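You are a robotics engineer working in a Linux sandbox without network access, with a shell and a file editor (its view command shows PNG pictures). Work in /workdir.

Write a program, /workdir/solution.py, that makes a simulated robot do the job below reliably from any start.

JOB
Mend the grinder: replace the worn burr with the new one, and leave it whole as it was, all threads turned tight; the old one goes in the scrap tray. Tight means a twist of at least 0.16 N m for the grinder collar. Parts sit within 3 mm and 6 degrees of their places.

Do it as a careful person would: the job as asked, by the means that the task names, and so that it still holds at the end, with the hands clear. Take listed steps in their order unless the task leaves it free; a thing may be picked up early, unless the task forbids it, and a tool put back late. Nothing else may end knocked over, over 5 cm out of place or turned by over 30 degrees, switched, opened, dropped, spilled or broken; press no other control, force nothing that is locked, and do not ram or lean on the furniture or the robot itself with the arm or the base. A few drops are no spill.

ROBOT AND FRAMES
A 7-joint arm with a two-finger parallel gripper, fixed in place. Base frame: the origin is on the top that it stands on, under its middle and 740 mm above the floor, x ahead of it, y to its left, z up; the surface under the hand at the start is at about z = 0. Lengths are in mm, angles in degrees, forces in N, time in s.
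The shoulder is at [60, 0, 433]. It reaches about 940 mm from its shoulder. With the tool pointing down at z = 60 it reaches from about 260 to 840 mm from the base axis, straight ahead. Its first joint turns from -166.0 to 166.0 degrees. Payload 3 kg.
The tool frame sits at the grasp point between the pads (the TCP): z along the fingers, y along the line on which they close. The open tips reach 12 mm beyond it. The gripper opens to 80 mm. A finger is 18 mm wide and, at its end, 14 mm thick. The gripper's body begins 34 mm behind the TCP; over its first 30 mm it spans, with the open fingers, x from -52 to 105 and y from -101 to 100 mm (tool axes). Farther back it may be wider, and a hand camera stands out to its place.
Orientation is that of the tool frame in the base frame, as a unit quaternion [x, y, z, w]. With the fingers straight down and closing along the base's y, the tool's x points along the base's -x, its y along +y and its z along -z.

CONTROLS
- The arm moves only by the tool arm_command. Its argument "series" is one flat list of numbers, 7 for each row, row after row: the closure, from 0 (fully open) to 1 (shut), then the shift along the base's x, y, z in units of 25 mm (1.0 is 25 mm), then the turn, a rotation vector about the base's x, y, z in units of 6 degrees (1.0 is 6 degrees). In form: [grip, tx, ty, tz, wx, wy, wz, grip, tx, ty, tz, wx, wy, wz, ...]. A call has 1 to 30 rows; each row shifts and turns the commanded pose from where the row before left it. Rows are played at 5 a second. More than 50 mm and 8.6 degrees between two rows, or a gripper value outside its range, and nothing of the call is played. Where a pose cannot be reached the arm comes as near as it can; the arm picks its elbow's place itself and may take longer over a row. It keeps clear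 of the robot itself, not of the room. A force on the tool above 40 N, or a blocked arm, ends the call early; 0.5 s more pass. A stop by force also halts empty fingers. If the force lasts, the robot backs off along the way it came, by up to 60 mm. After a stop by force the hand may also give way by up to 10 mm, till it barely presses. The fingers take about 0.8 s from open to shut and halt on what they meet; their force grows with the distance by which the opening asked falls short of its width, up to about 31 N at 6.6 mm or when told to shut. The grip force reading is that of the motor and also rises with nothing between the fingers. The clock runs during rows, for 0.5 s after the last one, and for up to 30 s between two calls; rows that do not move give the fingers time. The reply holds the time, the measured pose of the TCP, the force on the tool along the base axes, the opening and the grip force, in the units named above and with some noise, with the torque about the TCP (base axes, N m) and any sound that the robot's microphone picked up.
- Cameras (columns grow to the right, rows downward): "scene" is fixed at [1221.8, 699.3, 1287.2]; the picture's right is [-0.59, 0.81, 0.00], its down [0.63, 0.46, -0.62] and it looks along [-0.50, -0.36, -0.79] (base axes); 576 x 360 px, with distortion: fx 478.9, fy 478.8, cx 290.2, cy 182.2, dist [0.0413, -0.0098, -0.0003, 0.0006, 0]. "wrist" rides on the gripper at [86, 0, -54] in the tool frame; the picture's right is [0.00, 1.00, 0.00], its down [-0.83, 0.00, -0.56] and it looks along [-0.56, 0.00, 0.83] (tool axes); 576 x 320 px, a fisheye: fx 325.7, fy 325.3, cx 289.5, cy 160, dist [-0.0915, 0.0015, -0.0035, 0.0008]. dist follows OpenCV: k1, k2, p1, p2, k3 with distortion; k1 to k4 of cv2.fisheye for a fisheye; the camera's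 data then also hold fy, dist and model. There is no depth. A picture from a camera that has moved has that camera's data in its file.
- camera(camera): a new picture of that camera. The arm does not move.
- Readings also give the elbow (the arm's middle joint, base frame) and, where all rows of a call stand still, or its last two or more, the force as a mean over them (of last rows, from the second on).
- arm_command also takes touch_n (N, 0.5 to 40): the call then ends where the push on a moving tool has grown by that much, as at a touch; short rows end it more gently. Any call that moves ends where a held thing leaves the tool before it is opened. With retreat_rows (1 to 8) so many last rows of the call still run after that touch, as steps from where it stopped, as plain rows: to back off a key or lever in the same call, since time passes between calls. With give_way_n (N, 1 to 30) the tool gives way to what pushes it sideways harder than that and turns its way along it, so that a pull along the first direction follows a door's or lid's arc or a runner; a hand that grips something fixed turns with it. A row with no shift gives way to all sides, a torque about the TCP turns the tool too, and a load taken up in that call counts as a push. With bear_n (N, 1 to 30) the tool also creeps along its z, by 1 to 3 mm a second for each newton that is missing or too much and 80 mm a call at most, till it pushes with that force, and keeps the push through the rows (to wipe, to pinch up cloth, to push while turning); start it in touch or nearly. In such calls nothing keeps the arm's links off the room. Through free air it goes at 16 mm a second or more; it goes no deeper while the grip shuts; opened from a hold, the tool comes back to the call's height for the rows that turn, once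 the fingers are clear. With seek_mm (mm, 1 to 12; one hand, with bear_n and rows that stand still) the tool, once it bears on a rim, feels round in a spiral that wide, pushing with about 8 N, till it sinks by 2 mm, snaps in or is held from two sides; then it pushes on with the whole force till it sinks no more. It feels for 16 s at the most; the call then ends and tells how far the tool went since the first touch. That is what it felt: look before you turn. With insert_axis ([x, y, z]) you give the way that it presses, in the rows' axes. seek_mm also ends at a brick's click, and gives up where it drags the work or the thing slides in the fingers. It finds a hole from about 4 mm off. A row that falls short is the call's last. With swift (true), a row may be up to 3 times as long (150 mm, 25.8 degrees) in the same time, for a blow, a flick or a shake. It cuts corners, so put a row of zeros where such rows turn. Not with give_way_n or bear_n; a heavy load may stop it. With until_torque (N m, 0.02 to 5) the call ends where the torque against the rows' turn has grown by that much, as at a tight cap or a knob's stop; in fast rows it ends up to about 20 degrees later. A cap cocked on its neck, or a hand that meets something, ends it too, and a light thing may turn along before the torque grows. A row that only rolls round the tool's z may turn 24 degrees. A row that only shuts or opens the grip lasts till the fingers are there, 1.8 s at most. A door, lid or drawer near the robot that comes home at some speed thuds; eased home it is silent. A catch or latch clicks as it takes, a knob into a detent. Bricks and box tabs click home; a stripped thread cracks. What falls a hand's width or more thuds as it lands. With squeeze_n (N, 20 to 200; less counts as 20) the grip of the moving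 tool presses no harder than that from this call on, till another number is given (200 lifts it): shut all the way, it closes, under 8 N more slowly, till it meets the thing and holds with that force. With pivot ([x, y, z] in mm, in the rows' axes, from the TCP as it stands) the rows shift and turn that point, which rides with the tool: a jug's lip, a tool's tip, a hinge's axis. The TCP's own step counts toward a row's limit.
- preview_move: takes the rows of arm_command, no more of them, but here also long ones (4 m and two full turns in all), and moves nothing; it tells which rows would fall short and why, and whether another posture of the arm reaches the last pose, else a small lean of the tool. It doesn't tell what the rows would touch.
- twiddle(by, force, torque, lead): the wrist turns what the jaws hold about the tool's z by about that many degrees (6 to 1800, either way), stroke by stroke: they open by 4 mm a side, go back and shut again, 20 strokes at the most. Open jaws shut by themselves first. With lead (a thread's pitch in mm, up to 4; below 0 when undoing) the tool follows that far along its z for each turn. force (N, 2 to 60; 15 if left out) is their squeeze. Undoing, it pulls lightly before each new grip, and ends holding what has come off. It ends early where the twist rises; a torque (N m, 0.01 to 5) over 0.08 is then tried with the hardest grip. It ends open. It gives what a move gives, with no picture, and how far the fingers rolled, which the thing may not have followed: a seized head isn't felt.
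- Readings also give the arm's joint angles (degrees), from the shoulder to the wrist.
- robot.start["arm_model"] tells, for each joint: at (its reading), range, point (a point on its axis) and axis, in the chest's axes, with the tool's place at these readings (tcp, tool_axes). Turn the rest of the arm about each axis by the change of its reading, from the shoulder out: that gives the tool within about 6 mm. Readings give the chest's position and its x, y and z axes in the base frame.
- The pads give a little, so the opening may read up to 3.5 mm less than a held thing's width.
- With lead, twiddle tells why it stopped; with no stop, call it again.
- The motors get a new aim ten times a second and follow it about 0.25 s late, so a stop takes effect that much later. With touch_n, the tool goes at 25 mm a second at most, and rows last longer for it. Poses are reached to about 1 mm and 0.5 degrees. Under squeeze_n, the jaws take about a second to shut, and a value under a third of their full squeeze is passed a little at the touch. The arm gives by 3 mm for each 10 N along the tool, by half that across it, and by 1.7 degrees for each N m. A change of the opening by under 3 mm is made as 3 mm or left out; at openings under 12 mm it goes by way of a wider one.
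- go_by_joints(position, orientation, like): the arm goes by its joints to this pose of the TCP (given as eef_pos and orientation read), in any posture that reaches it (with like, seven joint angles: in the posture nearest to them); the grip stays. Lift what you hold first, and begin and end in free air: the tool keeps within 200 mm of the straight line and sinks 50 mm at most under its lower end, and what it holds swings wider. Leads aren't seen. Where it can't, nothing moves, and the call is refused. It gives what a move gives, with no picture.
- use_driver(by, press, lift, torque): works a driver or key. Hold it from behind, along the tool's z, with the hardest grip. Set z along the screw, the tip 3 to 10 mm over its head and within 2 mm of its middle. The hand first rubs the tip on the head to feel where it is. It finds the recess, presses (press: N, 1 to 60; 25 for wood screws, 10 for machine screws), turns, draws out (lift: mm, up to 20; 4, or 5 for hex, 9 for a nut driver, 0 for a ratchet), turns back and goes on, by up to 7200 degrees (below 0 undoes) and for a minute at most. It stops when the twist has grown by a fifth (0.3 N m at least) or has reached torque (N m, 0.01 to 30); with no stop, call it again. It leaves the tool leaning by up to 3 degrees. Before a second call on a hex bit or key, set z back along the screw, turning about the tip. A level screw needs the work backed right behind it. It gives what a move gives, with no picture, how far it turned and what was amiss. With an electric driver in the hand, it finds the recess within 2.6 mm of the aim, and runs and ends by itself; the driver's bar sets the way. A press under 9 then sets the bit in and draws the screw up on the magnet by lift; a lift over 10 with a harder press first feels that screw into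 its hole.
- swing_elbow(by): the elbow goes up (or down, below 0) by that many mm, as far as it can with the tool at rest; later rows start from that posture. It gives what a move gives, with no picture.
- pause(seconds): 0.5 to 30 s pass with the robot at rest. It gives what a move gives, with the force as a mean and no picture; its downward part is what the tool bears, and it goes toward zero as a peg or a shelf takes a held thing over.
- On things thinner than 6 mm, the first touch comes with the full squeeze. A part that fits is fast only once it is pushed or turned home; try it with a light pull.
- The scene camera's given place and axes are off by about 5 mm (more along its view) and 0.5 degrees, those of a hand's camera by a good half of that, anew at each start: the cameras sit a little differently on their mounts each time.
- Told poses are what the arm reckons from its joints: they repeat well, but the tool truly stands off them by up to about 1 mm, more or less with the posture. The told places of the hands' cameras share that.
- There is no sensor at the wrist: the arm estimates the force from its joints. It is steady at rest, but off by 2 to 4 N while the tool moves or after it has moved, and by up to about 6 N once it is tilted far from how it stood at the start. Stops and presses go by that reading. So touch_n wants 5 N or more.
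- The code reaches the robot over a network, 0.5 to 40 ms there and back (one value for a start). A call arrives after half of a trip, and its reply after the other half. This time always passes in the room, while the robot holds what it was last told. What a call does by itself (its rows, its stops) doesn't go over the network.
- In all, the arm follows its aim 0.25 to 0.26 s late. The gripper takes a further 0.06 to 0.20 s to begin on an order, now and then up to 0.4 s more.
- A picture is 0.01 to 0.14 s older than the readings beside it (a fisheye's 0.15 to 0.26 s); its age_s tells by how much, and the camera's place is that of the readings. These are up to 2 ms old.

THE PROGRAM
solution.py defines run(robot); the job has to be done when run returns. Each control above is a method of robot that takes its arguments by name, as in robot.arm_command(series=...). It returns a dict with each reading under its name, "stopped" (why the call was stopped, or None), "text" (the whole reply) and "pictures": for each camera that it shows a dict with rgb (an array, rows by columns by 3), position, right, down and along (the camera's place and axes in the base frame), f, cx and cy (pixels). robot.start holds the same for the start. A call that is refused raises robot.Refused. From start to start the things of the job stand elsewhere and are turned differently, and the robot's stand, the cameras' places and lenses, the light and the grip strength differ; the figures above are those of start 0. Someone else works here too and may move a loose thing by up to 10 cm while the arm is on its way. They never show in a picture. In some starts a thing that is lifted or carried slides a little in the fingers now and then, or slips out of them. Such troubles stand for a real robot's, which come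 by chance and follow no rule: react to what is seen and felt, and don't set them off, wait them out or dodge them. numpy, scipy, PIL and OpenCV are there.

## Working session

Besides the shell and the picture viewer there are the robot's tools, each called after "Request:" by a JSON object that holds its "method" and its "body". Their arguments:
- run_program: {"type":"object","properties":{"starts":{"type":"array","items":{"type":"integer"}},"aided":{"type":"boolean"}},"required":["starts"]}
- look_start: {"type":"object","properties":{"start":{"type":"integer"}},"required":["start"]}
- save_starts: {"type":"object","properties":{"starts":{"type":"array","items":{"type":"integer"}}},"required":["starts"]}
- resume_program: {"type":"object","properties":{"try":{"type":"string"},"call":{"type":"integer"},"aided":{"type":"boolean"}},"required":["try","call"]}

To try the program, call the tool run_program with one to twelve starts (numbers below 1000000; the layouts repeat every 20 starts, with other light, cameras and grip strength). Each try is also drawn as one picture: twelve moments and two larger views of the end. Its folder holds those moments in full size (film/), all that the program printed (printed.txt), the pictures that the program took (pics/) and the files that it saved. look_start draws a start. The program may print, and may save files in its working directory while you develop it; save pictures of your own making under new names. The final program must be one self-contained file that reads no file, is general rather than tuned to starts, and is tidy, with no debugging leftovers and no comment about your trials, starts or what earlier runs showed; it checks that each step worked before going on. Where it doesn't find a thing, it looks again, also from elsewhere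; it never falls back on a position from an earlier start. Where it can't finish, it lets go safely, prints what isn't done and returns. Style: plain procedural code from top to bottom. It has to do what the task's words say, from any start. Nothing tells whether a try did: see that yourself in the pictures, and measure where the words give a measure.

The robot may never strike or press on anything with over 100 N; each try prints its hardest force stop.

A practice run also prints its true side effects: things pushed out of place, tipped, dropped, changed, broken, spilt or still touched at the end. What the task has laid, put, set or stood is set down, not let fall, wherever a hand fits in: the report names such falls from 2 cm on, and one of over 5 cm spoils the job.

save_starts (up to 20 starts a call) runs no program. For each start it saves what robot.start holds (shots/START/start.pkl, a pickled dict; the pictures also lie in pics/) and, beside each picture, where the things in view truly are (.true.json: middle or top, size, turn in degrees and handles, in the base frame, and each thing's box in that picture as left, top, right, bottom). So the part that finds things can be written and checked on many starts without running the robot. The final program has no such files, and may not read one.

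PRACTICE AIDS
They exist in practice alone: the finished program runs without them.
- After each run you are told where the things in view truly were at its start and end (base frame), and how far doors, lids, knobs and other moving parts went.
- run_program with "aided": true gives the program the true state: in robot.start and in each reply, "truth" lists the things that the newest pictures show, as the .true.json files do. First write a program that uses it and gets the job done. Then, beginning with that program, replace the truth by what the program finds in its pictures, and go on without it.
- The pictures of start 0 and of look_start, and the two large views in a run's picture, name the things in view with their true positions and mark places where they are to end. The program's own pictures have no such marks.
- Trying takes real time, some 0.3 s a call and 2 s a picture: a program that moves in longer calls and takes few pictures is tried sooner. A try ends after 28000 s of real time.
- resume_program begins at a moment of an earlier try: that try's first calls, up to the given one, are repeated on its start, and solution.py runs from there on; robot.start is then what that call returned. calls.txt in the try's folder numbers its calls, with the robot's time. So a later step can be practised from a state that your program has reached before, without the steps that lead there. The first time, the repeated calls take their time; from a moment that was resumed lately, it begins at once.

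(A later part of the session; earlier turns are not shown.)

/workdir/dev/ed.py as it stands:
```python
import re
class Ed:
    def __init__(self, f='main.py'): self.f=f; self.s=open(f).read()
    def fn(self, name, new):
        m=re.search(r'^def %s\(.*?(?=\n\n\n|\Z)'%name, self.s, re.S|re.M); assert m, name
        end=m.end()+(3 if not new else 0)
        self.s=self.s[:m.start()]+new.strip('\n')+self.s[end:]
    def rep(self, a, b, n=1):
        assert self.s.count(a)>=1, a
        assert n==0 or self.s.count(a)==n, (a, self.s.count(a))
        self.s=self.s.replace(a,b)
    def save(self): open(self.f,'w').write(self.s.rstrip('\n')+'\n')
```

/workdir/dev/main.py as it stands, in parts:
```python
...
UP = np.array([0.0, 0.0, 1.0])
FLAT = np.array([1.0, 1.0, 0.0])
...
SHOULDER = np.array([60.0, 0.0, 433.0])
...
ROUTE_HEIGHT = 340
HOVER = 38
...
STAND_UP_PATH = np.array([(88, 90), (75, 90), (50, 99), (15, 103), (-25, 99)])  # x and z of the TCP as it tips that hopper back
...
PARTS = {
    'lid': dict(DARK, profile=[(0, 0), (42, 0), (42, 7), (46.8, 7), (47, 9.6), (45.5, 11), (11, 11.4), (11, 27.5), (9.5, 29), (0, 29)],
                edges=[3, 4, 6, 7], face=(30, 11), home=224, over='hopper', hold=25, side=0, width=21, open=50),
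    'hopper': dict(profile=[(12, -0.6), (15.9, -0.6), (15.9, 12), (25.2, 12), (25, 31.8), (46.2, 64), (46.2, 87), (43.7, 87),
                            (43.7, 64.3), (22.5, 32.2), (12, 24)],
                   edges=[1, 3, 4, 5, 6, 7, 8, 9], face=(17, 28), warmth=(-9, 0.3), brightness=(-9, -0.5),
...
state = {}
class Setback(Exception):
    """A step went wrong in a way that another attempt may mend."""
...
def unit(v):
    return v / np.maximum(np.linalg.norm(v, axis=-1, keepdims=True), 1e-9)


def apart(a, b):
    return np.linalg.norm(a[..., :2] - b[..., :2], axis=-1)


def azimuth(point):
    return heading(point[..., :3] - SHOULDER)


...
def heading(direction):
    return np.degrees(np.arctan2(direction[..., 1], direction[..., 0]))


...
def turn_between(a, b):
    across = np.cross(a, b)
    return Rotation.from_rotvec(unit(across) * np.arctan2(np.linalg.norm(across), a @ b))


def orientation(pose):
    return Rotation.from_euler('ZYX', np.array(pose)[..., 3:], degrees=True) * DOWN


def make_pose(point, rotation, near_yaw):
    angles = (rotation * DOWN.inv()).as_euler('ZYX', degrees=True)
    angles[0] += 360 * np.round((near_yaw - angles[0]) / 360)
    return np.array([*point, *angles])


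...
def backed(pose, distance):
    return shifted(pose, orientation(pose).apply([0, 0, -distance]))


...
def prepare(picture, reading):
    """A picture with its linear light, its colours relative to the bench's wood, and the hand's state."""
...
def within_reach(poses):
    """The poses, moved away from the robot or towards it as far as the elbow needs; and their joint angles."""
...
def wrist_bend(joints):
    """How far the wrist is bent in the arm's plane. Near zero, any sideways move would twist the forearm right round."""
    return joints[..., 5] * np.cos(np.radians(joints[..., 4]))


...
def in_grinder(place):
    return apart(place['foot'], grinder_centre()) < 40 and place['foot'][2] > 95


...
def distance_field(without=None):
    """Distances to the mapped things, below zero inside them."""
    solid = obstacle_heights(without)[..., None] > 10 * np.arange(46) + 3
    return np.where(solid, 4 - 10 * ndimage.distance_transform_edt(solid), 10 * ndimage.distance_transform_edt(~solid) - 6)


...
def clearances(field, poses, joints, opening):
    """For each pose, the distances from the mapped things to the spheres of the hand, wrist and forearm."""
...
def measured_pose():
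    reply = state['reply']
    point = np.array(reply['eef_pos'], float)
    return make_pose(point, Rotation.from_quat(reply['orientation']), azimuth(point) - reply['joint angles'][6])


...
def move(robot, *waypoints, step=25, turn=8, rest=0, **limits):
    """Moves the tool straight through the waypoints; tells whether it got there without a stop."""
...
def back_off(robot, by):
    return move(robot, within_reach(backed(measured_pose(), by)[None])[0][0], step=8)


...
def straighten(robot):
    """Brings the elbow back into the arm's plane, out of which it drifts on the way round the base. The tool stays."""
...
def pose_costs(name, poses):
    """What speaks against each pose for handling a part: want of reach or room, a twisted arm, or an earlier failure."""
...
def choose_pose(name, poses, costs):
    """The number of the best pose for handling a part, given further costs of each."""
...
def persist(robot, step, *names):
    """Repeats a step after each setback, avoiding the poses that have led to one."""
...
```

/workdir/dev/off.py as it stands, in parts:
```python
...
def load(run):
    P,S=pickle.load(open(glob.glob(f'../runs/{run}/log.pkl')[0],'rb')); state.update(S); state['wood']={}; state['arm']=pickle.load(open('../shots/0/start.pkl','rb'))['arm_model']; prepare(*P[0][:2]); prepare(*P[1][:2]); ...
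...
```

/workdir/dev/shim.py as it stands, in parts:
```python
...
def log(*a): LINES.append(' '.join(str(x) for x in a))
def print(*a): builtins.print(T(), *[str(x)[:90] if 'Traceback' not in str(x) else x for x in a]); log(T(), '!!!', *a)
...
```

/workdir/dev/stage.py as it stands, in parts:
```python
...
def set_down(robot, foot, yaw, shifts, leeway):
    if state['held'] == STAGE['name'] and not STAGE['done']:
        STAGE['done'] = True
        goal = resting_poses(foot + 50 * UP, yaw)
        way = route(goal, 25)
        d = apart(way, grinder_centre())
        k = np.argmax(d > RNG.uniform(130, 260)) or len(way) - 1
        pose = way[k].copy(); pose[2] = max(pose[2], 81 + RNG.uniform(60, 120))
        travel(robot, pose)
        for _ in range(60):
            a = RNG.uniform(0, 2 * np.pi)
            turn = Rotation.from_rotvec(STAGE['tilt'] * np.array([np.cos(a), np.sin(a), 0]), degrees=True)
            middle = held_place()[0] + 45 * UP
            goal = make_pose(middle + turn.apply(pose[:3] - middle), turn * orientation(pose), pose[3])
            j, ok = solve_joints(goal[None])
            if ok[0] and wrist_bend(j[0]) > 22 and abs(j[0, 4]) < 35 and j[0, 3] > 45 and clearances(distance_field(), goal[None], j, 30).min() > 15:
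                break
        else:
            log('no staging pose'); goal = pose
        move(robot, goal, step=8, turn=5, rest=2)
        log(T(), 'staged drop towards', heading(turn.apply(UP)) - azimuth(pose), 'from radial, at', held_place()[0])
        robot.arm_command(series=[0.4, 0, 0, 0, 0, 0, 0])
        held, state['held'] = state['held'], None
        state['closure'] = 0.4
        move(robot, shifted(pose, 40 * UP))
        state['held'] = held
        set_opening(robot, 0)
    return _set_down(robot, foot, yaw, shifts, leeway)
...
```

View /workdir/pics/m1.png

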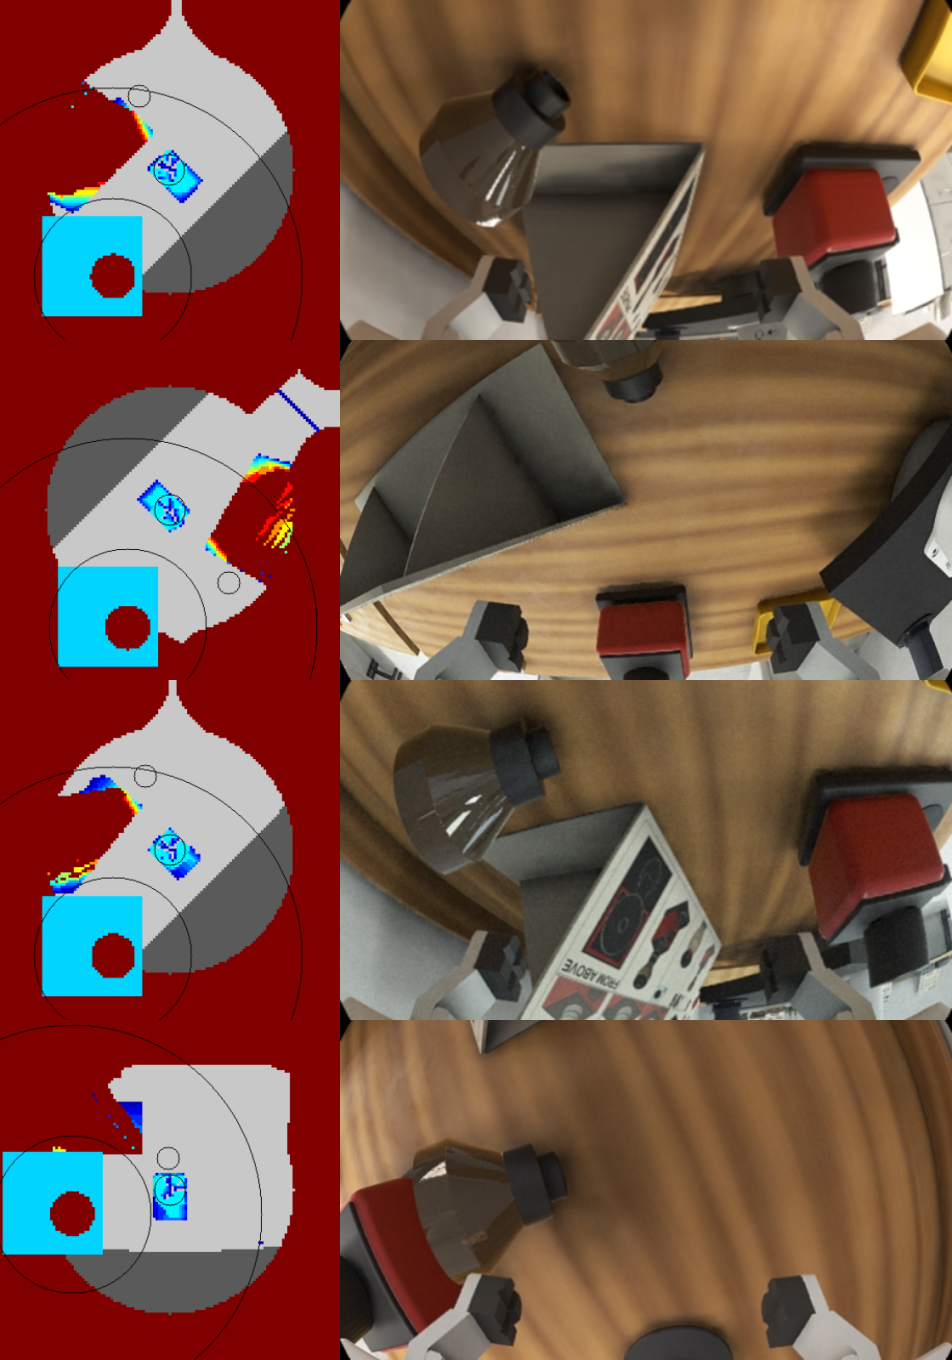

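```bash
cd /workdir/dev && cat > e33.py <<'E'
from ed import Ed
e=Ed()
e.fn('route','''
def room_at(field, poses, joints):
    """The least distance from the mapped things at each pose, with the fingers as they are or are about to be."""
    return clearances(field, poses, joints, max(state['reply']['opening'], 80 * (1 - state['closure']))).min(1)


def route(goal, room):
    """Waypoints round the robot's base to over the goal, and whether there is room to go down from there freely.

    They are raised wherever something is in the way or the wrist is too straight.
    """
    ends = np.array([measured_pose(), goal])
    count = int(max(apart(*ends) / 25, np.abs(ends[0] - ends[1])[3:].max() / 8)) + 2
    poses = np.linspace(*ends, count)
    bearing, radius = np.radians(np.linspace(*azimuth(ends), count)), np.linspace(*apart(ends, SHOULDER), count)
    poses[:, :2] = SHOULDER[:2] + np.stack([radius * np.cos(bearing), radius * np.sin(bearing)], 1)
    sideways = np.ptp(azimuth(ends)) > 3 or np.ptp(orientation(ends).apply(UP), axis=0).max() > 0.06
    poses, joints = within_reach(poses)
    if 'grid' not in state:
        return poses, True
    field = distance_field()
    at_ends = room_at(field, ends, joints[[0, -1]])
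    margin = np.minimum(room, (np.maximum(at_ends, 12) - 3 + 0.5 * apart(poses[:, None], ends)).min(1))
    for _ in range(40):
        low = (poses[:, 2] < ROUTE_HEIGHT) & ((room_at(field, poses, joints) < margin) | sideways & (wrist_bend(joints) < 15))
        if not low.any():
            break
        heights = poses[:, 2] + 12 * low
        poses[:, 2] = np.minimum(np.maximum.accumulate(heights), np.maximum.accumulate(heights[::-1])[::-1])
        poses, joints = within_reach(poses)
    return poses, at_ends[1] > 15
''')
e.fn('travel','''
def travel(robot, goal):
    """Takes the tool to the goal over all that is in the way; after a stop, once more, higher and by feel."""
    briskly, by_feel = dict(step=20 if state['held'] else 25), dict(step=5, touch_n=12)
    for room, limits in ((25, briskly), (120, by_feel)):
        waypoints, free = route(goal, room)
        for leg in np.array_split(waypoints, 1 + np.ptp(azimuth(waypoints)) // 35):
            if not move(robot, *leg, **limits):
                break
            straighten(robot)
        else:
            if move(robot, goal, rest=1, **(limits if free else by_feel)):
                return
            if not free:
                break
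        back_off(robot, 50)
    raise Setback('the hand did not get through')
''')
e.fn('choose_grasp','''
def hand_choices(place, pitches):
    """Yaws and pitches that the hand may take at a part on the bench, and what speaks against each."""
    yaw, pitch = np.meshgrid([place['yaw'], *azimuth(place['foot']) + np.arange(-105, 196, 15)], pitches)
    return yaw.ravel(), pitch.ravel(), (0.03 * np.abs(yaw - place['yaw']) + 14 * (pitch != 0) + 0.5 * np.abs(pitch)).ravel()


def choose_grasp(name):
    """The best pose for taking a part. On the bench the hand may turn, and lean where it cannot stand straight."""
    part, place, poses = PARTS[name], state['where'][name], []
    yaws, pitches, costs = ([state['yaw']], [0], 0) if in_grinder(place) else hand_choices(place, (0, 12, -12, 24, -24, 36, -36))
    for yaw, pitch in zip(yaws, pitches):
        turn = turn_between(UP, place['axis']) * orientation([0, 0, 0, yaw, pitch, 0])
        point = place['foot'] + place['axis'] * (part['hold'] + 0.11 * abs(pitch)) + turn.apply([0, part['side'], 0])
        poses.append(make_pose(point, turn, yaw))
    return poses[choose_pose(name, np.array(poses), costs)]
''')
e.fn('stand_up','''
def stand_up(robot):
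    """Tips the lying hopper back onto its foot by pushing the top of its rim with the shut fingers."""
    place = state['where']['hopper']
    foot, ahead = place['foot'] * FLAT, unit(place['axis'] * FLAT)
    place.update(foot=foot - 10 * ahead, axis=UP)
    yaws, pitches, costs = hand_choices(place, (0, 12, -12, 24, -24))
    paths = np.array([[[*foot + x * ahead + z * UP, yaw, pitch, 0] for x, z in STAND_UP_PATH] for yaw, pitch in zip(yaws, pitches)])
    costs += pose_costs('hopper', paths[:, -1]) + 12 * np.abs(np.sin(np.radians(yaws - heading(ahead))))
    path = paths[choose_pose('hopper', paths[:, 0], costs)]
    state['closure'] = 1
    travel(robot, backed(path[0], HOVER))
    if not move(robot, *path, step=4, touch_n=7):
        raise Setback('the hand met something at the lying hopper')
    back_off(robot, HOVER)
''')
e.rep("[(88, 90), (75, 90), (50, 99), (15, 103), (-25, 99)]","[(82, 94), (72, 94), (50, 101), (15, 105), (-25, 101)]")
e.rep("    for _ in range(8):\n        try:\n            return step","    for _ in range(10):\n        try:\n            return step")
e.save()
E
python3 e33.py && sed -i 's/way = route(goal, 25)/way = route(goal, 25)[0]/' stage.py && cat > exp2.py <<'E'


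def _run(robot):
    import glob
    best = None
    for f in glob.glob('/workdir/runs/%s_start*/log.pkl' % RUN):
        P, S = pickle.load(open(f, 'rb'))
        d = np.abs(P[0][0]['position'] - robot_scene(robot)).max() if False else 0
        k = [i for i, p in enumerate(P) if p[2]['call'] > CALLS.get(f.split('start')[1].split('/')[0], 1e9)]
        line = [l for l in open(f.replace('log.pkl', 'log.txt')) if 'hopper slipped' in l][0]
        if abs(float(line.split()[1][:-2]) - robot.start['time']) < 1.2 and k: best = P, S, k[0]
    P, S, k = best
    state.update(S); state.update(reply=robot.start, held=None, failed=[], closure=0, wood={})
    prepare(*P[0][:2]); prepare(*P[1][:2])
    state['where'] = {n: dict(v) for n, v in P[k][2]['where'].items()}
    try:
        for step in [(put_aside, 'hopper'), (build_in, 'hopper')]:
            persist(robot, *step)
        print('staged done')
    except (Stuck, robot.Refused) as reason:
        print('Giving up', reason)
E
(cat main.py shim.py; echo "RUN='028'; CALLS={'1':72,'3':76,'4':71,'10':71}"; cat exp2.py | sed "s/and k: best/and k and f.split('start')[1].split('\/')[0] == WHICH: best/"; echo "WHICH='1'") > ../solution.py
```

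```text
(no output)
```

Request:
{"method": "resume_program", "body": {"try": "028_start1", "call": 72, "aided": true}}

```text
start 1: the program ran to its end; ended at 290 s after 87 calls; force stops 0; side effects: none; picture: runs/029_start1/film.png
truly, at the start (base frame, mm): new burr middle [269.0, 221.0, 12.0], turned -95.0 degrees; bean hopper middle [276.0, 403.0, 187.0], turned 45.0 degrees; hopper lid middle [276.0, 403.0, 239.0], turned 45.0 degrees; grinder collar middle [276.0, 403.0, 133.0], turned 45.0 degrees; scrap tray top [481.0, 523.0, 4.0], turned 45.0 degrees
truly, at the end (base frame, mm): new burr middle [269.0, 221.0, 12.0], turned -95.0 degrees; pressure ring middle [276.0, 403.0, 132.0], turned 45.0 degrees; bean hopper middle [276.0, 402.0, 187.0], turned 11.0 degrees; hopper lid middle [386.0, 652.0, 15.0], turned 32.0 degrees; grinder collar middle [276.0, 403.0, 133.0], turned 45.0 degrees; scrap tray top [481.0, 523.0, 4.0], turned 45.0 degrees; grinder body middle [295.0, 384.0, 64.0], turned 45.0 degrees; leaflet middle [-2.0, 464.0, 133.0], turned 45.0 degrees; scrap tray middle [481.0, 523.0, 14.0], turned 45.0 degrees
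[87 290s] staged done
[87 290s] real 120 s, cpu 21
```

```bash
cd /workdir/dev && ls && wc -l main.py shim.py && cat shim.py && sed -n 1,330p main.py
```

```text
arm.py
e1.py
e10.py
e11.py
e12.py
e2.py
e27.py
e28.py
e29.py
e3.py
e30.py
e31.py
e32.py
e33.py
e4.py
e5.py
e6.py
e7.py
e8.py
e9.py
ed.py
exp1.py
exp2.py
fits.pkl
geo.py
lib.py
main.py
main_v0.py
main_v22.py
main_v25.py
mont.py
off.py
shim.py
shim_survey.py
stage.py
t1.py
t10.py
t2.py
t20.py
t21.py
t22.py
t23.py
t24.py
t25.py
t26.py
t27.py
t28.py
t29.py
t3.py
t30.py
t31.py
t32.py
t33.py
t34.py
t35.py
t36.py
t4.py
t5.py
t6.py
t7.py
t8.py
t9.py
tile.py
v1.py
vis.py
 1218 main.py
   69 shim.py
 1287 total


# ======== development logging ========
import pickle, time, traceback, functools
np.set_printoptions(precision=1, suppress=True, linewidth=200)
LOG = dict(pics=[], truth={}, calls=0)
NAMES = {'lid': 'hopper lid', 'hopper': 'bean hopper', 'collar': 'grinder collar', 'ring': 'pressure ring', 'worn burr': 'worn burr', 'new burr': 'new burr'}
USUAL = ('time','eef_pos','orientation','contact_force','ft_torque','opening','finger_force','joint angles','elbow','chest position','chest axes',"joints allow a turn about the tool's z of",'mean force','hardest press of base, trunk or arm so far','stops so far')
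import builtins
LINES = []
def log(*a): LINES.append(' '.join(str(x) for x in a))
def print(*a): builtins.print(T(), *[str(x)[:90] if 'Traceback' not in str(x) else x for x in a]); log(T(), '!!!', *a)
def T(): return '[%d %.0fs]' % (LOG['calls'], state['reply']['time'])
def true_of(name):
    t = LOG['truth'].get(NAMES.get(name))
    return '' if not t else 'TRUE %s z%s tilt %s' % (t['centre'][:2], t['foot_top_z'], t['tilt'])
class Spy:
    def __init__(self, robot): self.robot = robot; self.start = robot.start; self.Refused = robot.Refused
    def __getattr__(self, key):
        def call(**kw):
            before = state['reply']['joint angles']
            try: r = getattr(self.robot, key)(**kw)
            except self.Refused as e:
                log('   ', T(), key, 'REFUSED', e); raise
            if key == 'go_by_joints' and max(abs(before[2]), abs(before[4]), abs(r['joint angles'][2])) > 22: log('   ', T(), 'straighten', np.round(before), np.round(r['joint angles']))
            LOG['calls'] += 1
            if key == 'camera': LOG['truth'] = {t['name']: t for t in r.get('truth', []) if 'centre' in t}
            elif key != 'preview_move':
                extra = [l[:150] for l in r['text'].split('\n') if l.split(':')[0] not in USUAL and l.strip()]
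                extra = [l for l in extra if 'changed by as much as was asked' not in l]
                if extra: log('   ', T(), key, r['eef_pos'], 'op', r['opening'], 'F', r['contact_force'], extra)
            return r
        return call
def wrap(name, after):
    inner = globals()[name]
    def outer(*a, **k):
        r = inner(*a, **k); after(r, *a, **k); return r
    globals()[name] = outer
def fmt(f): return 'None' if not f else '%s lean %s m %.2f' % (f['foot'], np.degrees(f['axis'][:2]), f.get('match', -1))
def _pic(pic, robot, camera='wrist'):
    LOG['pics'].append(({k: v for k, v in pic.items() if k not in ('light', 'tint')}, {k: v for k, v in state['reply'].items() if k not in ('pictures', 'truth', 'text')},
                        dict(call=LOG['calls'], truth=LOG['truth'], held=state['held'], in_hand=state.get('in_hand'), where={k: dict(v) for k, v in state.get('where', {}).items()})))
wrap('take_picture', _pic)
wrap('recognise', lambda r, pic, name, half: log(T(), 'pic', len(LOG['pics']) - 1, 'see', name, fmt(r), true_of(name)))
wrap('survey', lambda r, robot: log(T(), 'survey mount', state['mount'], 'G', grinder_centre(), 'tray', state['tray']['middle'], 'burr', fmt(state['where']['new burr']), state['reply']['joint angles']))
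wrap('close_on', lambda r, robot, name, pose: log(T(), 'grip', name, pose, 'err', measured_pose() - pose, 'op', state['reply']['opening'], 'j', np.round(state['reply']['joint angles'])))
_check = check_grip
def check_grip(robot):
    before = state['in_hand'].copy(); _check(robot)
    log(T(), 'pic', len(LOG['pics']) - 1, 'held', state['held'], state['in_hand'][0], np.degrees(state['in_hand'][1][:2]), 'change', state['in_hand'][0] - before[0], 'at', held_place()[0], true_of(state['held']))
_move = move
def move(robot, *w, **k):
    r = _move(robot, *w, **k)
    if k.get('touch_n') == 6: log(T(), '   down', r, measured_pose()[:3] - w[0][:3] + 18 * UP, 'F', state['reply']['contact_force'], w[-1], np.round(state['reply']['joint angles']))
    elif not r: log(T(), '   stop', k, measured_pose() - w[-1])
    return r
wrap('feels_tight', lambda r, robot: log(T(), 'tight', r, state['reply']['ft_torque'], measured_pose()[3] - state['yaw']))
wrap('stand_up', lambda r, robot: log(T(), 'stood up', state['chosen'], np.round(state['reply']['joint angles'])))
wrap('find_tray', lambda r, pic, near, half: half == 300 and log(T(), 'tray', r and (r['middle'], r['shown'])))
_run = run
def run(robot):
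    t = time.time()
    try:
        _run(Spy(robot))
    except Exception:
        print(traceback.format_exc())
    print('real %.0f s, cpu %.0f' % (time.time() - t, time.process_time()))
    open('log.txt', 'w').write('\n'.join(LINES) + '\n')
    pickle.dump((LOG['pics'], {k: v for k, v in state.items() if k != 'reply'}), open('log.pkl', 'wb'))
"""Replaces the worn burr of a coffee grinder.

The grinder is taken apart from the top, the worn burr is laid in the scrap tray, and the stack is
built up again on the new burr. Every part is found by fitting its outline to the hand camera's picture.
A pose of the tool is [x, y, z, yaw, pitch, roll], with zero angles for fingers straight down.
"""
import cv2
import numpy as np
from scipy import ndimage
from scipy.optimize import least_squares
from scipy.spatial.transform import Rotation

UP = np.array([0.0, 0.0, 1.0])
FLAT = np.array([1.0, 1.0, 0.0])
DOWN = Rotation.from_quat([0, 1, 0, 0])
SHOULDER = np.array([60.0, 0.0, 433.0])
CAMERA_AT = np.array([86.0, 0.0, -54.0])
HAND_BODY = np.array([(x, y, z) for x in (-52, -10, 35) for y in range(-100, 101, 25) for z in (-34, -100)]
                     + [(x, y, z) for x in (70, 105) for y in (-35, 0, 35) for z in (-34, -80)])
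ARM_SPHERES = np.array([(0, 0, 55), (0, 80, 55), (-75, 80, 45), (-150, 50, 55), (-230, 0, 65)])  # along joints 5 and 6; radius
TWISTS = np.array([0, 0, 1, 0, 1, 0, 0])  # the joints that take the arm out of its plane
SURVEY_HEIGHT = 480
ROUTE_HEIGHT = 340
HOVER = 38
TRAY_FLOOR = 4
GRINDER_TOP = 106
THREAD_PITCH = 2.0
THREAD_LENGTH = 6.0
TIGHT_TORQUE = 0.4
LYING_FOOT, LYING_BOWL = np.array([[0, 0, 17.7], [53.6, 0, 39.9]])  # the axis of a hopper that has tipped over along x
STAND_UP_PATH = np.array([(82, 94), (72, 94), (50, 101), (15, 105), (-25, 101)])  # x and z of the TCP as it tips that hopper back

# profile: (radius, height) corners of the turned part; edges: the corners that show as lines;
# face: a circle on its top, whose warmth and brightness lie in the given ranges relative to the bench;
# home: height of its foot in the grinder; sunk: how much of it is hidden there; over: the part that centres it there;
# hold, side: where the TCP grips it; width: the opening then; open: the opening to go round it.
DARK = dict(warmth=(-9, -1.0), brightness=(-9, -0.2))
STEEL = dict(warmth=(-9, -0.9), brightness=(-1.2, 9))
BURR = dict(profile=[(15, 0.6), (21, 0.6), (21, 22.8), (19.8, 24), (16.5, 24), (14.9, 22.3)], edges=[1, 2, 5],
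            face=(18, 24), home=105, sunk=14, over='seat', hold=28.5, side=0, width=41, open=62)
PARTS = {
    'lid': dict(DARK, profile=[(0, 0), (42, 0), (42, 7), (46.8, 7), (47, 9.6), (45.5, 11), (11, 11.4), (11, 27.5), (9.5, 29), (0, 29)],
                edges=[3, 4, 6, 7], face=(30, 11), home=224, over='hopper', hold=25, side=0, width=21, open=50),
    'hopper': dict(profile=[(12, -0.6), (15.9, -0.6), (15.9, 12), (25.2, 12), (25, 31.8), (46.2, 64), (46.2, 87), (43.7, 87),
                            (43.7, 64.3), (22.5, 32.2), (12, 24)],
                   edges=[1, 3, 4, 5, 6, 7, 8, 9], face=(17, 28), warmth=(-9, 0.3), brightness=(-9, -0.5),
                   home=143, sunk=13, over='collar', hold=81, side=44.8, width=2.5, open=24),
    'collar': dict(DARK, profile=[(25, 0), (28.9, 0.2), (29, 46.1), (28, 47), (18, 47), (16.5, 45.7), (16.5, 33), (25, 33)],
                   edges=[1, 2, 5], face=(23, 47), home=109, over='ring', hold=39, side=0, width=57, open=80),
    'ring': dict(profile=[(11, 0), (14.5, 0), (14.5, 5.6), (22.6, 5.6), (22.6, 15.2), (21.7, 16), (13, 16), (11, 14)],
                 edges=[3, 4, 7], face=(17, 16), warmth=(-9, -0.8), brightness=(0.2, 9),
                 home=124, over='new burr', hold=15, side=0, width=44.5, open=66),
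    'worn burr': dict(BURR, warmth=(-0.9, 9), brightness=(-9, -0.8)),
    'new burr': dict(BURR, **STEEL),
    'seat': dict(BURR, **STEEL, profile=[(22.1, 0), (24.3, 0), (24.3, 13.8), (22.1, 13.4)], edges=[2, 3], face=(23.2, 14), sunk=0),
}

state = {}


class Setback(Exception):
    """A step went wrong in a way that another attempt may mend."""


class Stuck(Exception):
    """The job cannot be finished."""


# ---------------------------------------------------------------- geometry

def unit(v):
    return v / np.maximum(np.linalg.norm(v, axis=-1, keepdims=True), 1e-9)


def apart(a, b):
    return np.linalg.norm(a[..., :2] - b[..., :2], axis=-1)


def azimuth(point):
    return heading(point[..., :3] - SHOULDER)


def outward(point):
    return unit((point[..., :3] - SHOULDER) * FLAT)


def lean(axis):
    return np.degrees(np.arccos(np.clip(axis[2], -1, 1)))


def heading(direction):
    return np.degrees(np.arctan2(direction[..., 1], direction[..., 0]))


def circle(radius, z, count=16):
    a = np.arange(count) * 2 * np.pi / count
    return np.stack([radius * np.cos(a), radius * np.sin(a), z + 0 * a], 1)


def plane_grid(centre, half, z, step):
    span = np.arange(-half, half + step / 2, step)
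    x, y = np.meshgrid(centre[0] + span, centre[1] + span)
    return np.stack([x, y, z + 0 * x], -1)


def turn_between(a, b):
    across = np.cross(a, b)
    return Rotation.from_rotvec(unit(across) * np.arctan2(np.linalg.norm(across), a @ b))


def orientation(pose):
    return Rotation.from_euler('ZYX', np.array(pose)[..., 3:], degrees=True) * DOWN


def make_pose(point, rotation, near_yaw):
    angles = (rotation * DOWN.inv()).as_euler('ZYX', degrees=True)
    angles[0] += 360 * np.round((near_yaw - angles[0]) / 360)
    return np.array([*point, *angles])


def shifted(pose, by):
    return pose + np.array([*by, 0, 0, 0])


def backed(pose, distance):
    return shifted(pose, orientation(pose).apply([0, 0, -distance]))


def size(name):
    """Radius and height of a part."""
    return np.max(PARTS[name]['profile'], 0)


# ---------------------------------------------------------------- pictures

def camera_frame(pic, mount=None):
    """Place and axes of a camera; for the hand's camera with the measured error of its mount."""
    if pic['model'] != 'fisheye':
        return pic['position'], pic['axes']
    mount = state['mount'] if mount is None else mount
    turn = Rotation.from_rotvec(mount[3:], degrees=True).as_matrix()
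    return pic['position'] + mount[:3] @ pic['axes'], turn @ pic['axes']


def project(pic, points, mount=None):
    eye, axes = camera_frame(pic, mount)
    x, y, z = np.moveaxis((points - eye) @ axes.T, -1, 0)
    k = pic['dist']
    if pic['model'] == 'fisheye':
        rho = np.maximum(np.hypot(x, y), 1e-9)
        angle = np.arctan2(rho, z)
        q = np.minimum(angle, 1.3) ** 2
        scale = angle * (1 + q * (k[0] + q * (k[1] + q * (k[2] + q * k[3])))) / rho
    else:
        z = np.maximum(z, 1e-3)
        q = np.minimum((x * x + y * y) / z ** 2, 1)
        scale = (1 + q * (k[0] + q * (k[1] + q * k[4]))) / z
    return np.stack([pic['f'] * x * scale + pic['cx'], pic['fy'] * y * scale + pic['cy']], -1)


def sample(image, uv, outside=np.nan):
    flat = uv.reshape(-1, 2)
    rows = np.resize(flat, (len(flat) // 1000 + 1, 1000, 2)).astype(np.float32)
    found = cv2.remap(image, rows, None, cv2.INTER_LINEAR, borderValue=[outside] * 4)
    return found.reshape(-1, *image.shape[2:])[:len(flat)].reshape(*uv.shape[:-1], *image.shape[2:])


def share(pic, mask, points):
    """The share of each set of points that falls on the mask."""
    return sample(np.float32(mask), project(pic, points), 0).mean(-1)


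def prepare(picture, reading):
    """A picture with its linear light, its colours relative to the bench's wood, and the hand's state."""
    pic = dict(picture, position=np.array(picture['position'], float), tcp=np.array(reading['eef_pos'], float),
               tool=Rotation.from_quat(reading['orientation']).as_matrix(), opening=reading['opening'])
    u, _, vt = np.linalg.svd(np.array([pic['right'], pic['down'], pic['along']], float))
    pic['axes'] = u @ vt
    pic['light'] = cv2.GaussianBlur((pic['rgb'].astype(np.float32) / 255) ** 2.2, (0, 0), 0.6)
    red, green, blue = np.moveaxis(np.log(cv2.GaussianBlur(pic['light'], (0, 0), 0.8) + 0.002), -1, 0)
    colours = np.stack([red - green, green - blue, green], -1)
    if pic['model'] not in state['wood']:
        brown = ((colours > [0.35, 0.5, -4]) & (colours < [1.2, 1.8, 0])).all(-1)
        state['wood'][pic['model']] = np.median(colours[brown], 0) if brown.any() else np.array([0.7, 1.0, -2.0])
    wood = state['wood'][pic['model']]
    woody = (np.abs(colours - wood) < [0.2, 0.25, 2]).all(-1)
    pic['tint'] = colours - np.float32(np.median(colours[woody], 0) if woody.mean() > 0.03 else wood)
    return pic


def is_wood(pic):
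    red, yellow, bright = np.moveaxis(pic['tint'], -1, 0)
    return (np.abs(red) < 0.3) & (np.abs(yellow) < 0.55) & (bright > -1.8) & (red + yellow > -0.6)


def is_red(pic):
    return (pic['tint'][..., 0] > 0.6) & (pic['tint'][..., 1] < -0.3)


def is_yellow(pic):
    red, yellow, bright = np.moveaxis(pic['tint'], -1, 0)
    return (yellow > 0.45 + 1.5 * np.maximum(red, 0)) & (red < 0.3) & (bright > -1.5)


def is_dark(pic):
    red, yellow, bright = np.moveaxis(pic['tint'], -1, 0)
    return (red + yellow < -1.1) & (bright < -0.7)


def is_smoky(pic):
    red, yellow, bright = np.moveaxis(pic['tint'], -1, 0)
    return (np.abs(red + yellow + 0.55) < 0.6) & (red < 0.25) & (bright < -0.7)


def behind_fingers(pic, points):
    local = (points - pic['tcp']) @ pic['tool']
    hidden = np.zeros(points.shape[:-1], bool)
    for x in (-11, 0, 11):
        part = (CAMERA_AT[0] - x) / np.maximum(CAMERA_AT[0] - local[..., 0], 1e-3)
        y = np.abs(local[..., 1]) * part - pic['opening'] / 2
        z = CAMERA_AT[2] + (local[..., 2] - CAMERA_AT[2]) * part
        hidden |= (part < 1) & (z < 15) & (y > -3) & (y < 20 + 1.5 * np.maximum(5 - z, 0))
    return hidden


# ---------------------------------------------------------------- finding the parts in a picture

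def part_frame(pic, foot, axis):
    """Axes of a part, z along its axis and x towards the camera, and the camera's place in them."""
    eye = camera_frame(pic)[0] - foot
    x = unit(eye - (eye @ axis) * axis)
    axes = np.array([x, np.cross(axis, x), axis])
    return axes, axes @ eye


def outline(name, eye):
    """The lines that a part shows to an eye in its own frame: points, tangents and corner numbers (-1 on a flank)."""
    profile = np.array(PARTS[name]['profile'], float)
    points, tangents, corners = [], [], []
    for i in PARTS[name]['edges']:
        ring = circle(*profile[i], int(2.5 * profile[i, 0]))
        points.append(ring)
        tangents.append(unit(np.cross(UP, ring)))
        corners += [i] * len(ring)
    for start, end in zip(profile, profile[1:]):
        dr, dz = end - start
        cosine = (start[0] + dr / max(dz, 1e-6) * (eye[2] - start[1])) / eye[0]
        if dz > 6 and abs(cosine) < 1:
            r, z = np.linspace(start, end, int(dz / 2.5) + 2)[1:-1].T
            for sine in np.sqrt(1 - cosine ** 2) * np.array([-1, 1]):
                points.append(np.stack([r * cosine, r * sine, z], 1))
                tangents.append(np.tile(unit(np.array([dr * cosine, dr * sine, dz])), (len(r), 1)))
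                corners += [-1] * len(r)
    points, tangents = np.vstack(points), np.vstack(tangents)
    solid = cv2.fillPoly(np.zeros((400, 200), np.uint8), [np.int32(np.round(profile * 4 + [0, 8]))], 1)
    solid = cv2.erode(solid, np.ones((3, 3)))
    rays = points[:, None] + unit(eye - points)[:, None] * np.arange(1.0, 100)[:, None]
    r = np.minimum(np.hypot(rays[..., 0], rays[..., 1]) * 4 + 0.5, 199).astype(int)
    z = np.clip(rays[..., 2] * 4 + 8.5, 0, 399).astype(int)
    seen = ~solid[z, r].any(1)
    return points[seen], tangents[seen], np.array(corners)[seen]


def find_edges(pic, points, tangents, reach):
    """The picture's nearest clear edge across each point: its pixel, normal and weight, and whether it is in view."""
    uv = project(pic, points)
    along = unit(project(pic, points + 0.5 * tangents) - uv)
    normal = along[:, ::-1] * [1, -1]
    steps = np.arange(-reach - 1, reach + 1.01, 0.5)
    strip = uv[:, None, None] + steps[:, None, None] * normal[:, None, None] + np.arange(-2, 3)[:, None] * along[:, None, None]
    light = sample(pic['light'], strip).mean(2)
    in_view = np.isfinite(light).all((1, 2)) & ~behind_fingers(pic, points)
    light = np.nan_to_num(light)
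    slope = np.sqrt(((light[:, 2:] - light[:, :-2]) ** 2).mean(2))
    left, mid, right = slope[:, :-2], slope[:, 1:-1], slope[:, 2:]
    peaks = np.where((mid >= left) & (mid > right), mid / (light[:, 2:-2].mean(2) + 0.01), 0)
    best = np.argmax(np.sqrt(peaks) * np.exp(-0.7 * (steps[2:-2] / reach) ** 2), 1)
    left, mid, right, strength = (values[np.arange(len(uv)), best] for values in (left, mid, right, peaks))
    shift = steps[2:-2][best] + 0.25 * np.clip((right - left) / np.maximum(2 * mid - left - right, 1e-6), -1, 1)
    return uv + shift[:, None] * normal, normal, np.minimum(strength / 0.12, 1) * in_view, in_view


def fit_part(pic, name, foot, axis=UP, slack=(5, 5, 0, 0, 0, 0), reaches=(3, 2, 2), frame=np.eye(3)):
    """Pulls a part's outline onto the picture's edges; slack is how freely it shifts along and turns about the frame's axes."""
    middle = size(name)[1] / 2
    hidden = PARTS[name].get('sunk', 0) - abs(foot[2] - PARTS[name]['home'])

    def moved(x):
        shift, turn = (x * slack).reshape(2, 3) @ frame.T
        turned = Rotation.from_rotvec(turn, degrees=True).apply(axis)
        return foot + shift + middle * (axis - turned), turned

    def misses(x):
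        place, turned = moved(x)
        return ((project(pic, local @ part_frame(pic, place, turned)[0] + place) - uv) * normal).sum(1)

    x = np.zeros(6)
    for reach in reaches:
        axes, eye = part_frame(pic, *moved(x))
        local, tangents, _ = outline(name, eye)
        local, tangents = local[local[:, 2] >= hidden], tangents[local[:, 2] >= hidden]
        uv, normal, weight, in_view = find_edges(pic, local @ axes + moved(x)[0], tangents @ axes, reach)
        miss = misses(x)
        slopes = np.array([(misses(x + 1e-3 * e) - miss) / 1e-3 if s else 0 * miss for e, s in zip(np.eye(6), slack)])
        for _ in range(3):
            trust = slopes * weight / (1 + (3 * miss / reach) ** 2) / 4
            step = np.linalg.solve(trust @ slopes.T + np.eye(6), trust @ miss + x)
            x, miss = x - step, miss - step @ slopes
    match = (weight * np.exp(-0.5 * miss ** 2)).sum() / max(in_view.sum(), 0.4 * len(in_view))
    return dict(foot=moved(x)[0], axis=moved(x)[1], match=match)


def best_fit(fits, least=0):
    """The fit that matches best, or None if none matches that well."""
    return max((fit for fit in fits if fit and fit['match'] >= least), key=lambda fit: fit['match'], default=None)


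def has_colour(pic, name, foot):
    part = PARTS[name]
    red, yellow, bright = np.median(np.nan_to_num(sample(pic['tint'], project(pic, foot + circle(*part['face'], 32)))), 0)
    return part['warmth'][0] < red + yellow < part['warmth'][1] and part['brightness'][0] < bright < part['brightness'][1]


def edge_directions(pic, grid, step):
    """The picture's edges on a level grid, as complex numbers: how clear each is, and twice the angle of its normal."""
    view = cv2.GaussianBlur(sample(pic['light'], project(pic, grid)), (0, 0), 1.0)
    dy, dx = np.gradient(np.log(view + 0.01), axis=(0, 1))
    slope = np.nan_to_num(((dx + 1j * dy) ** 2).mean(2))
    return slope / (np.abs(slope) + 0.004 * step ** 2)
```

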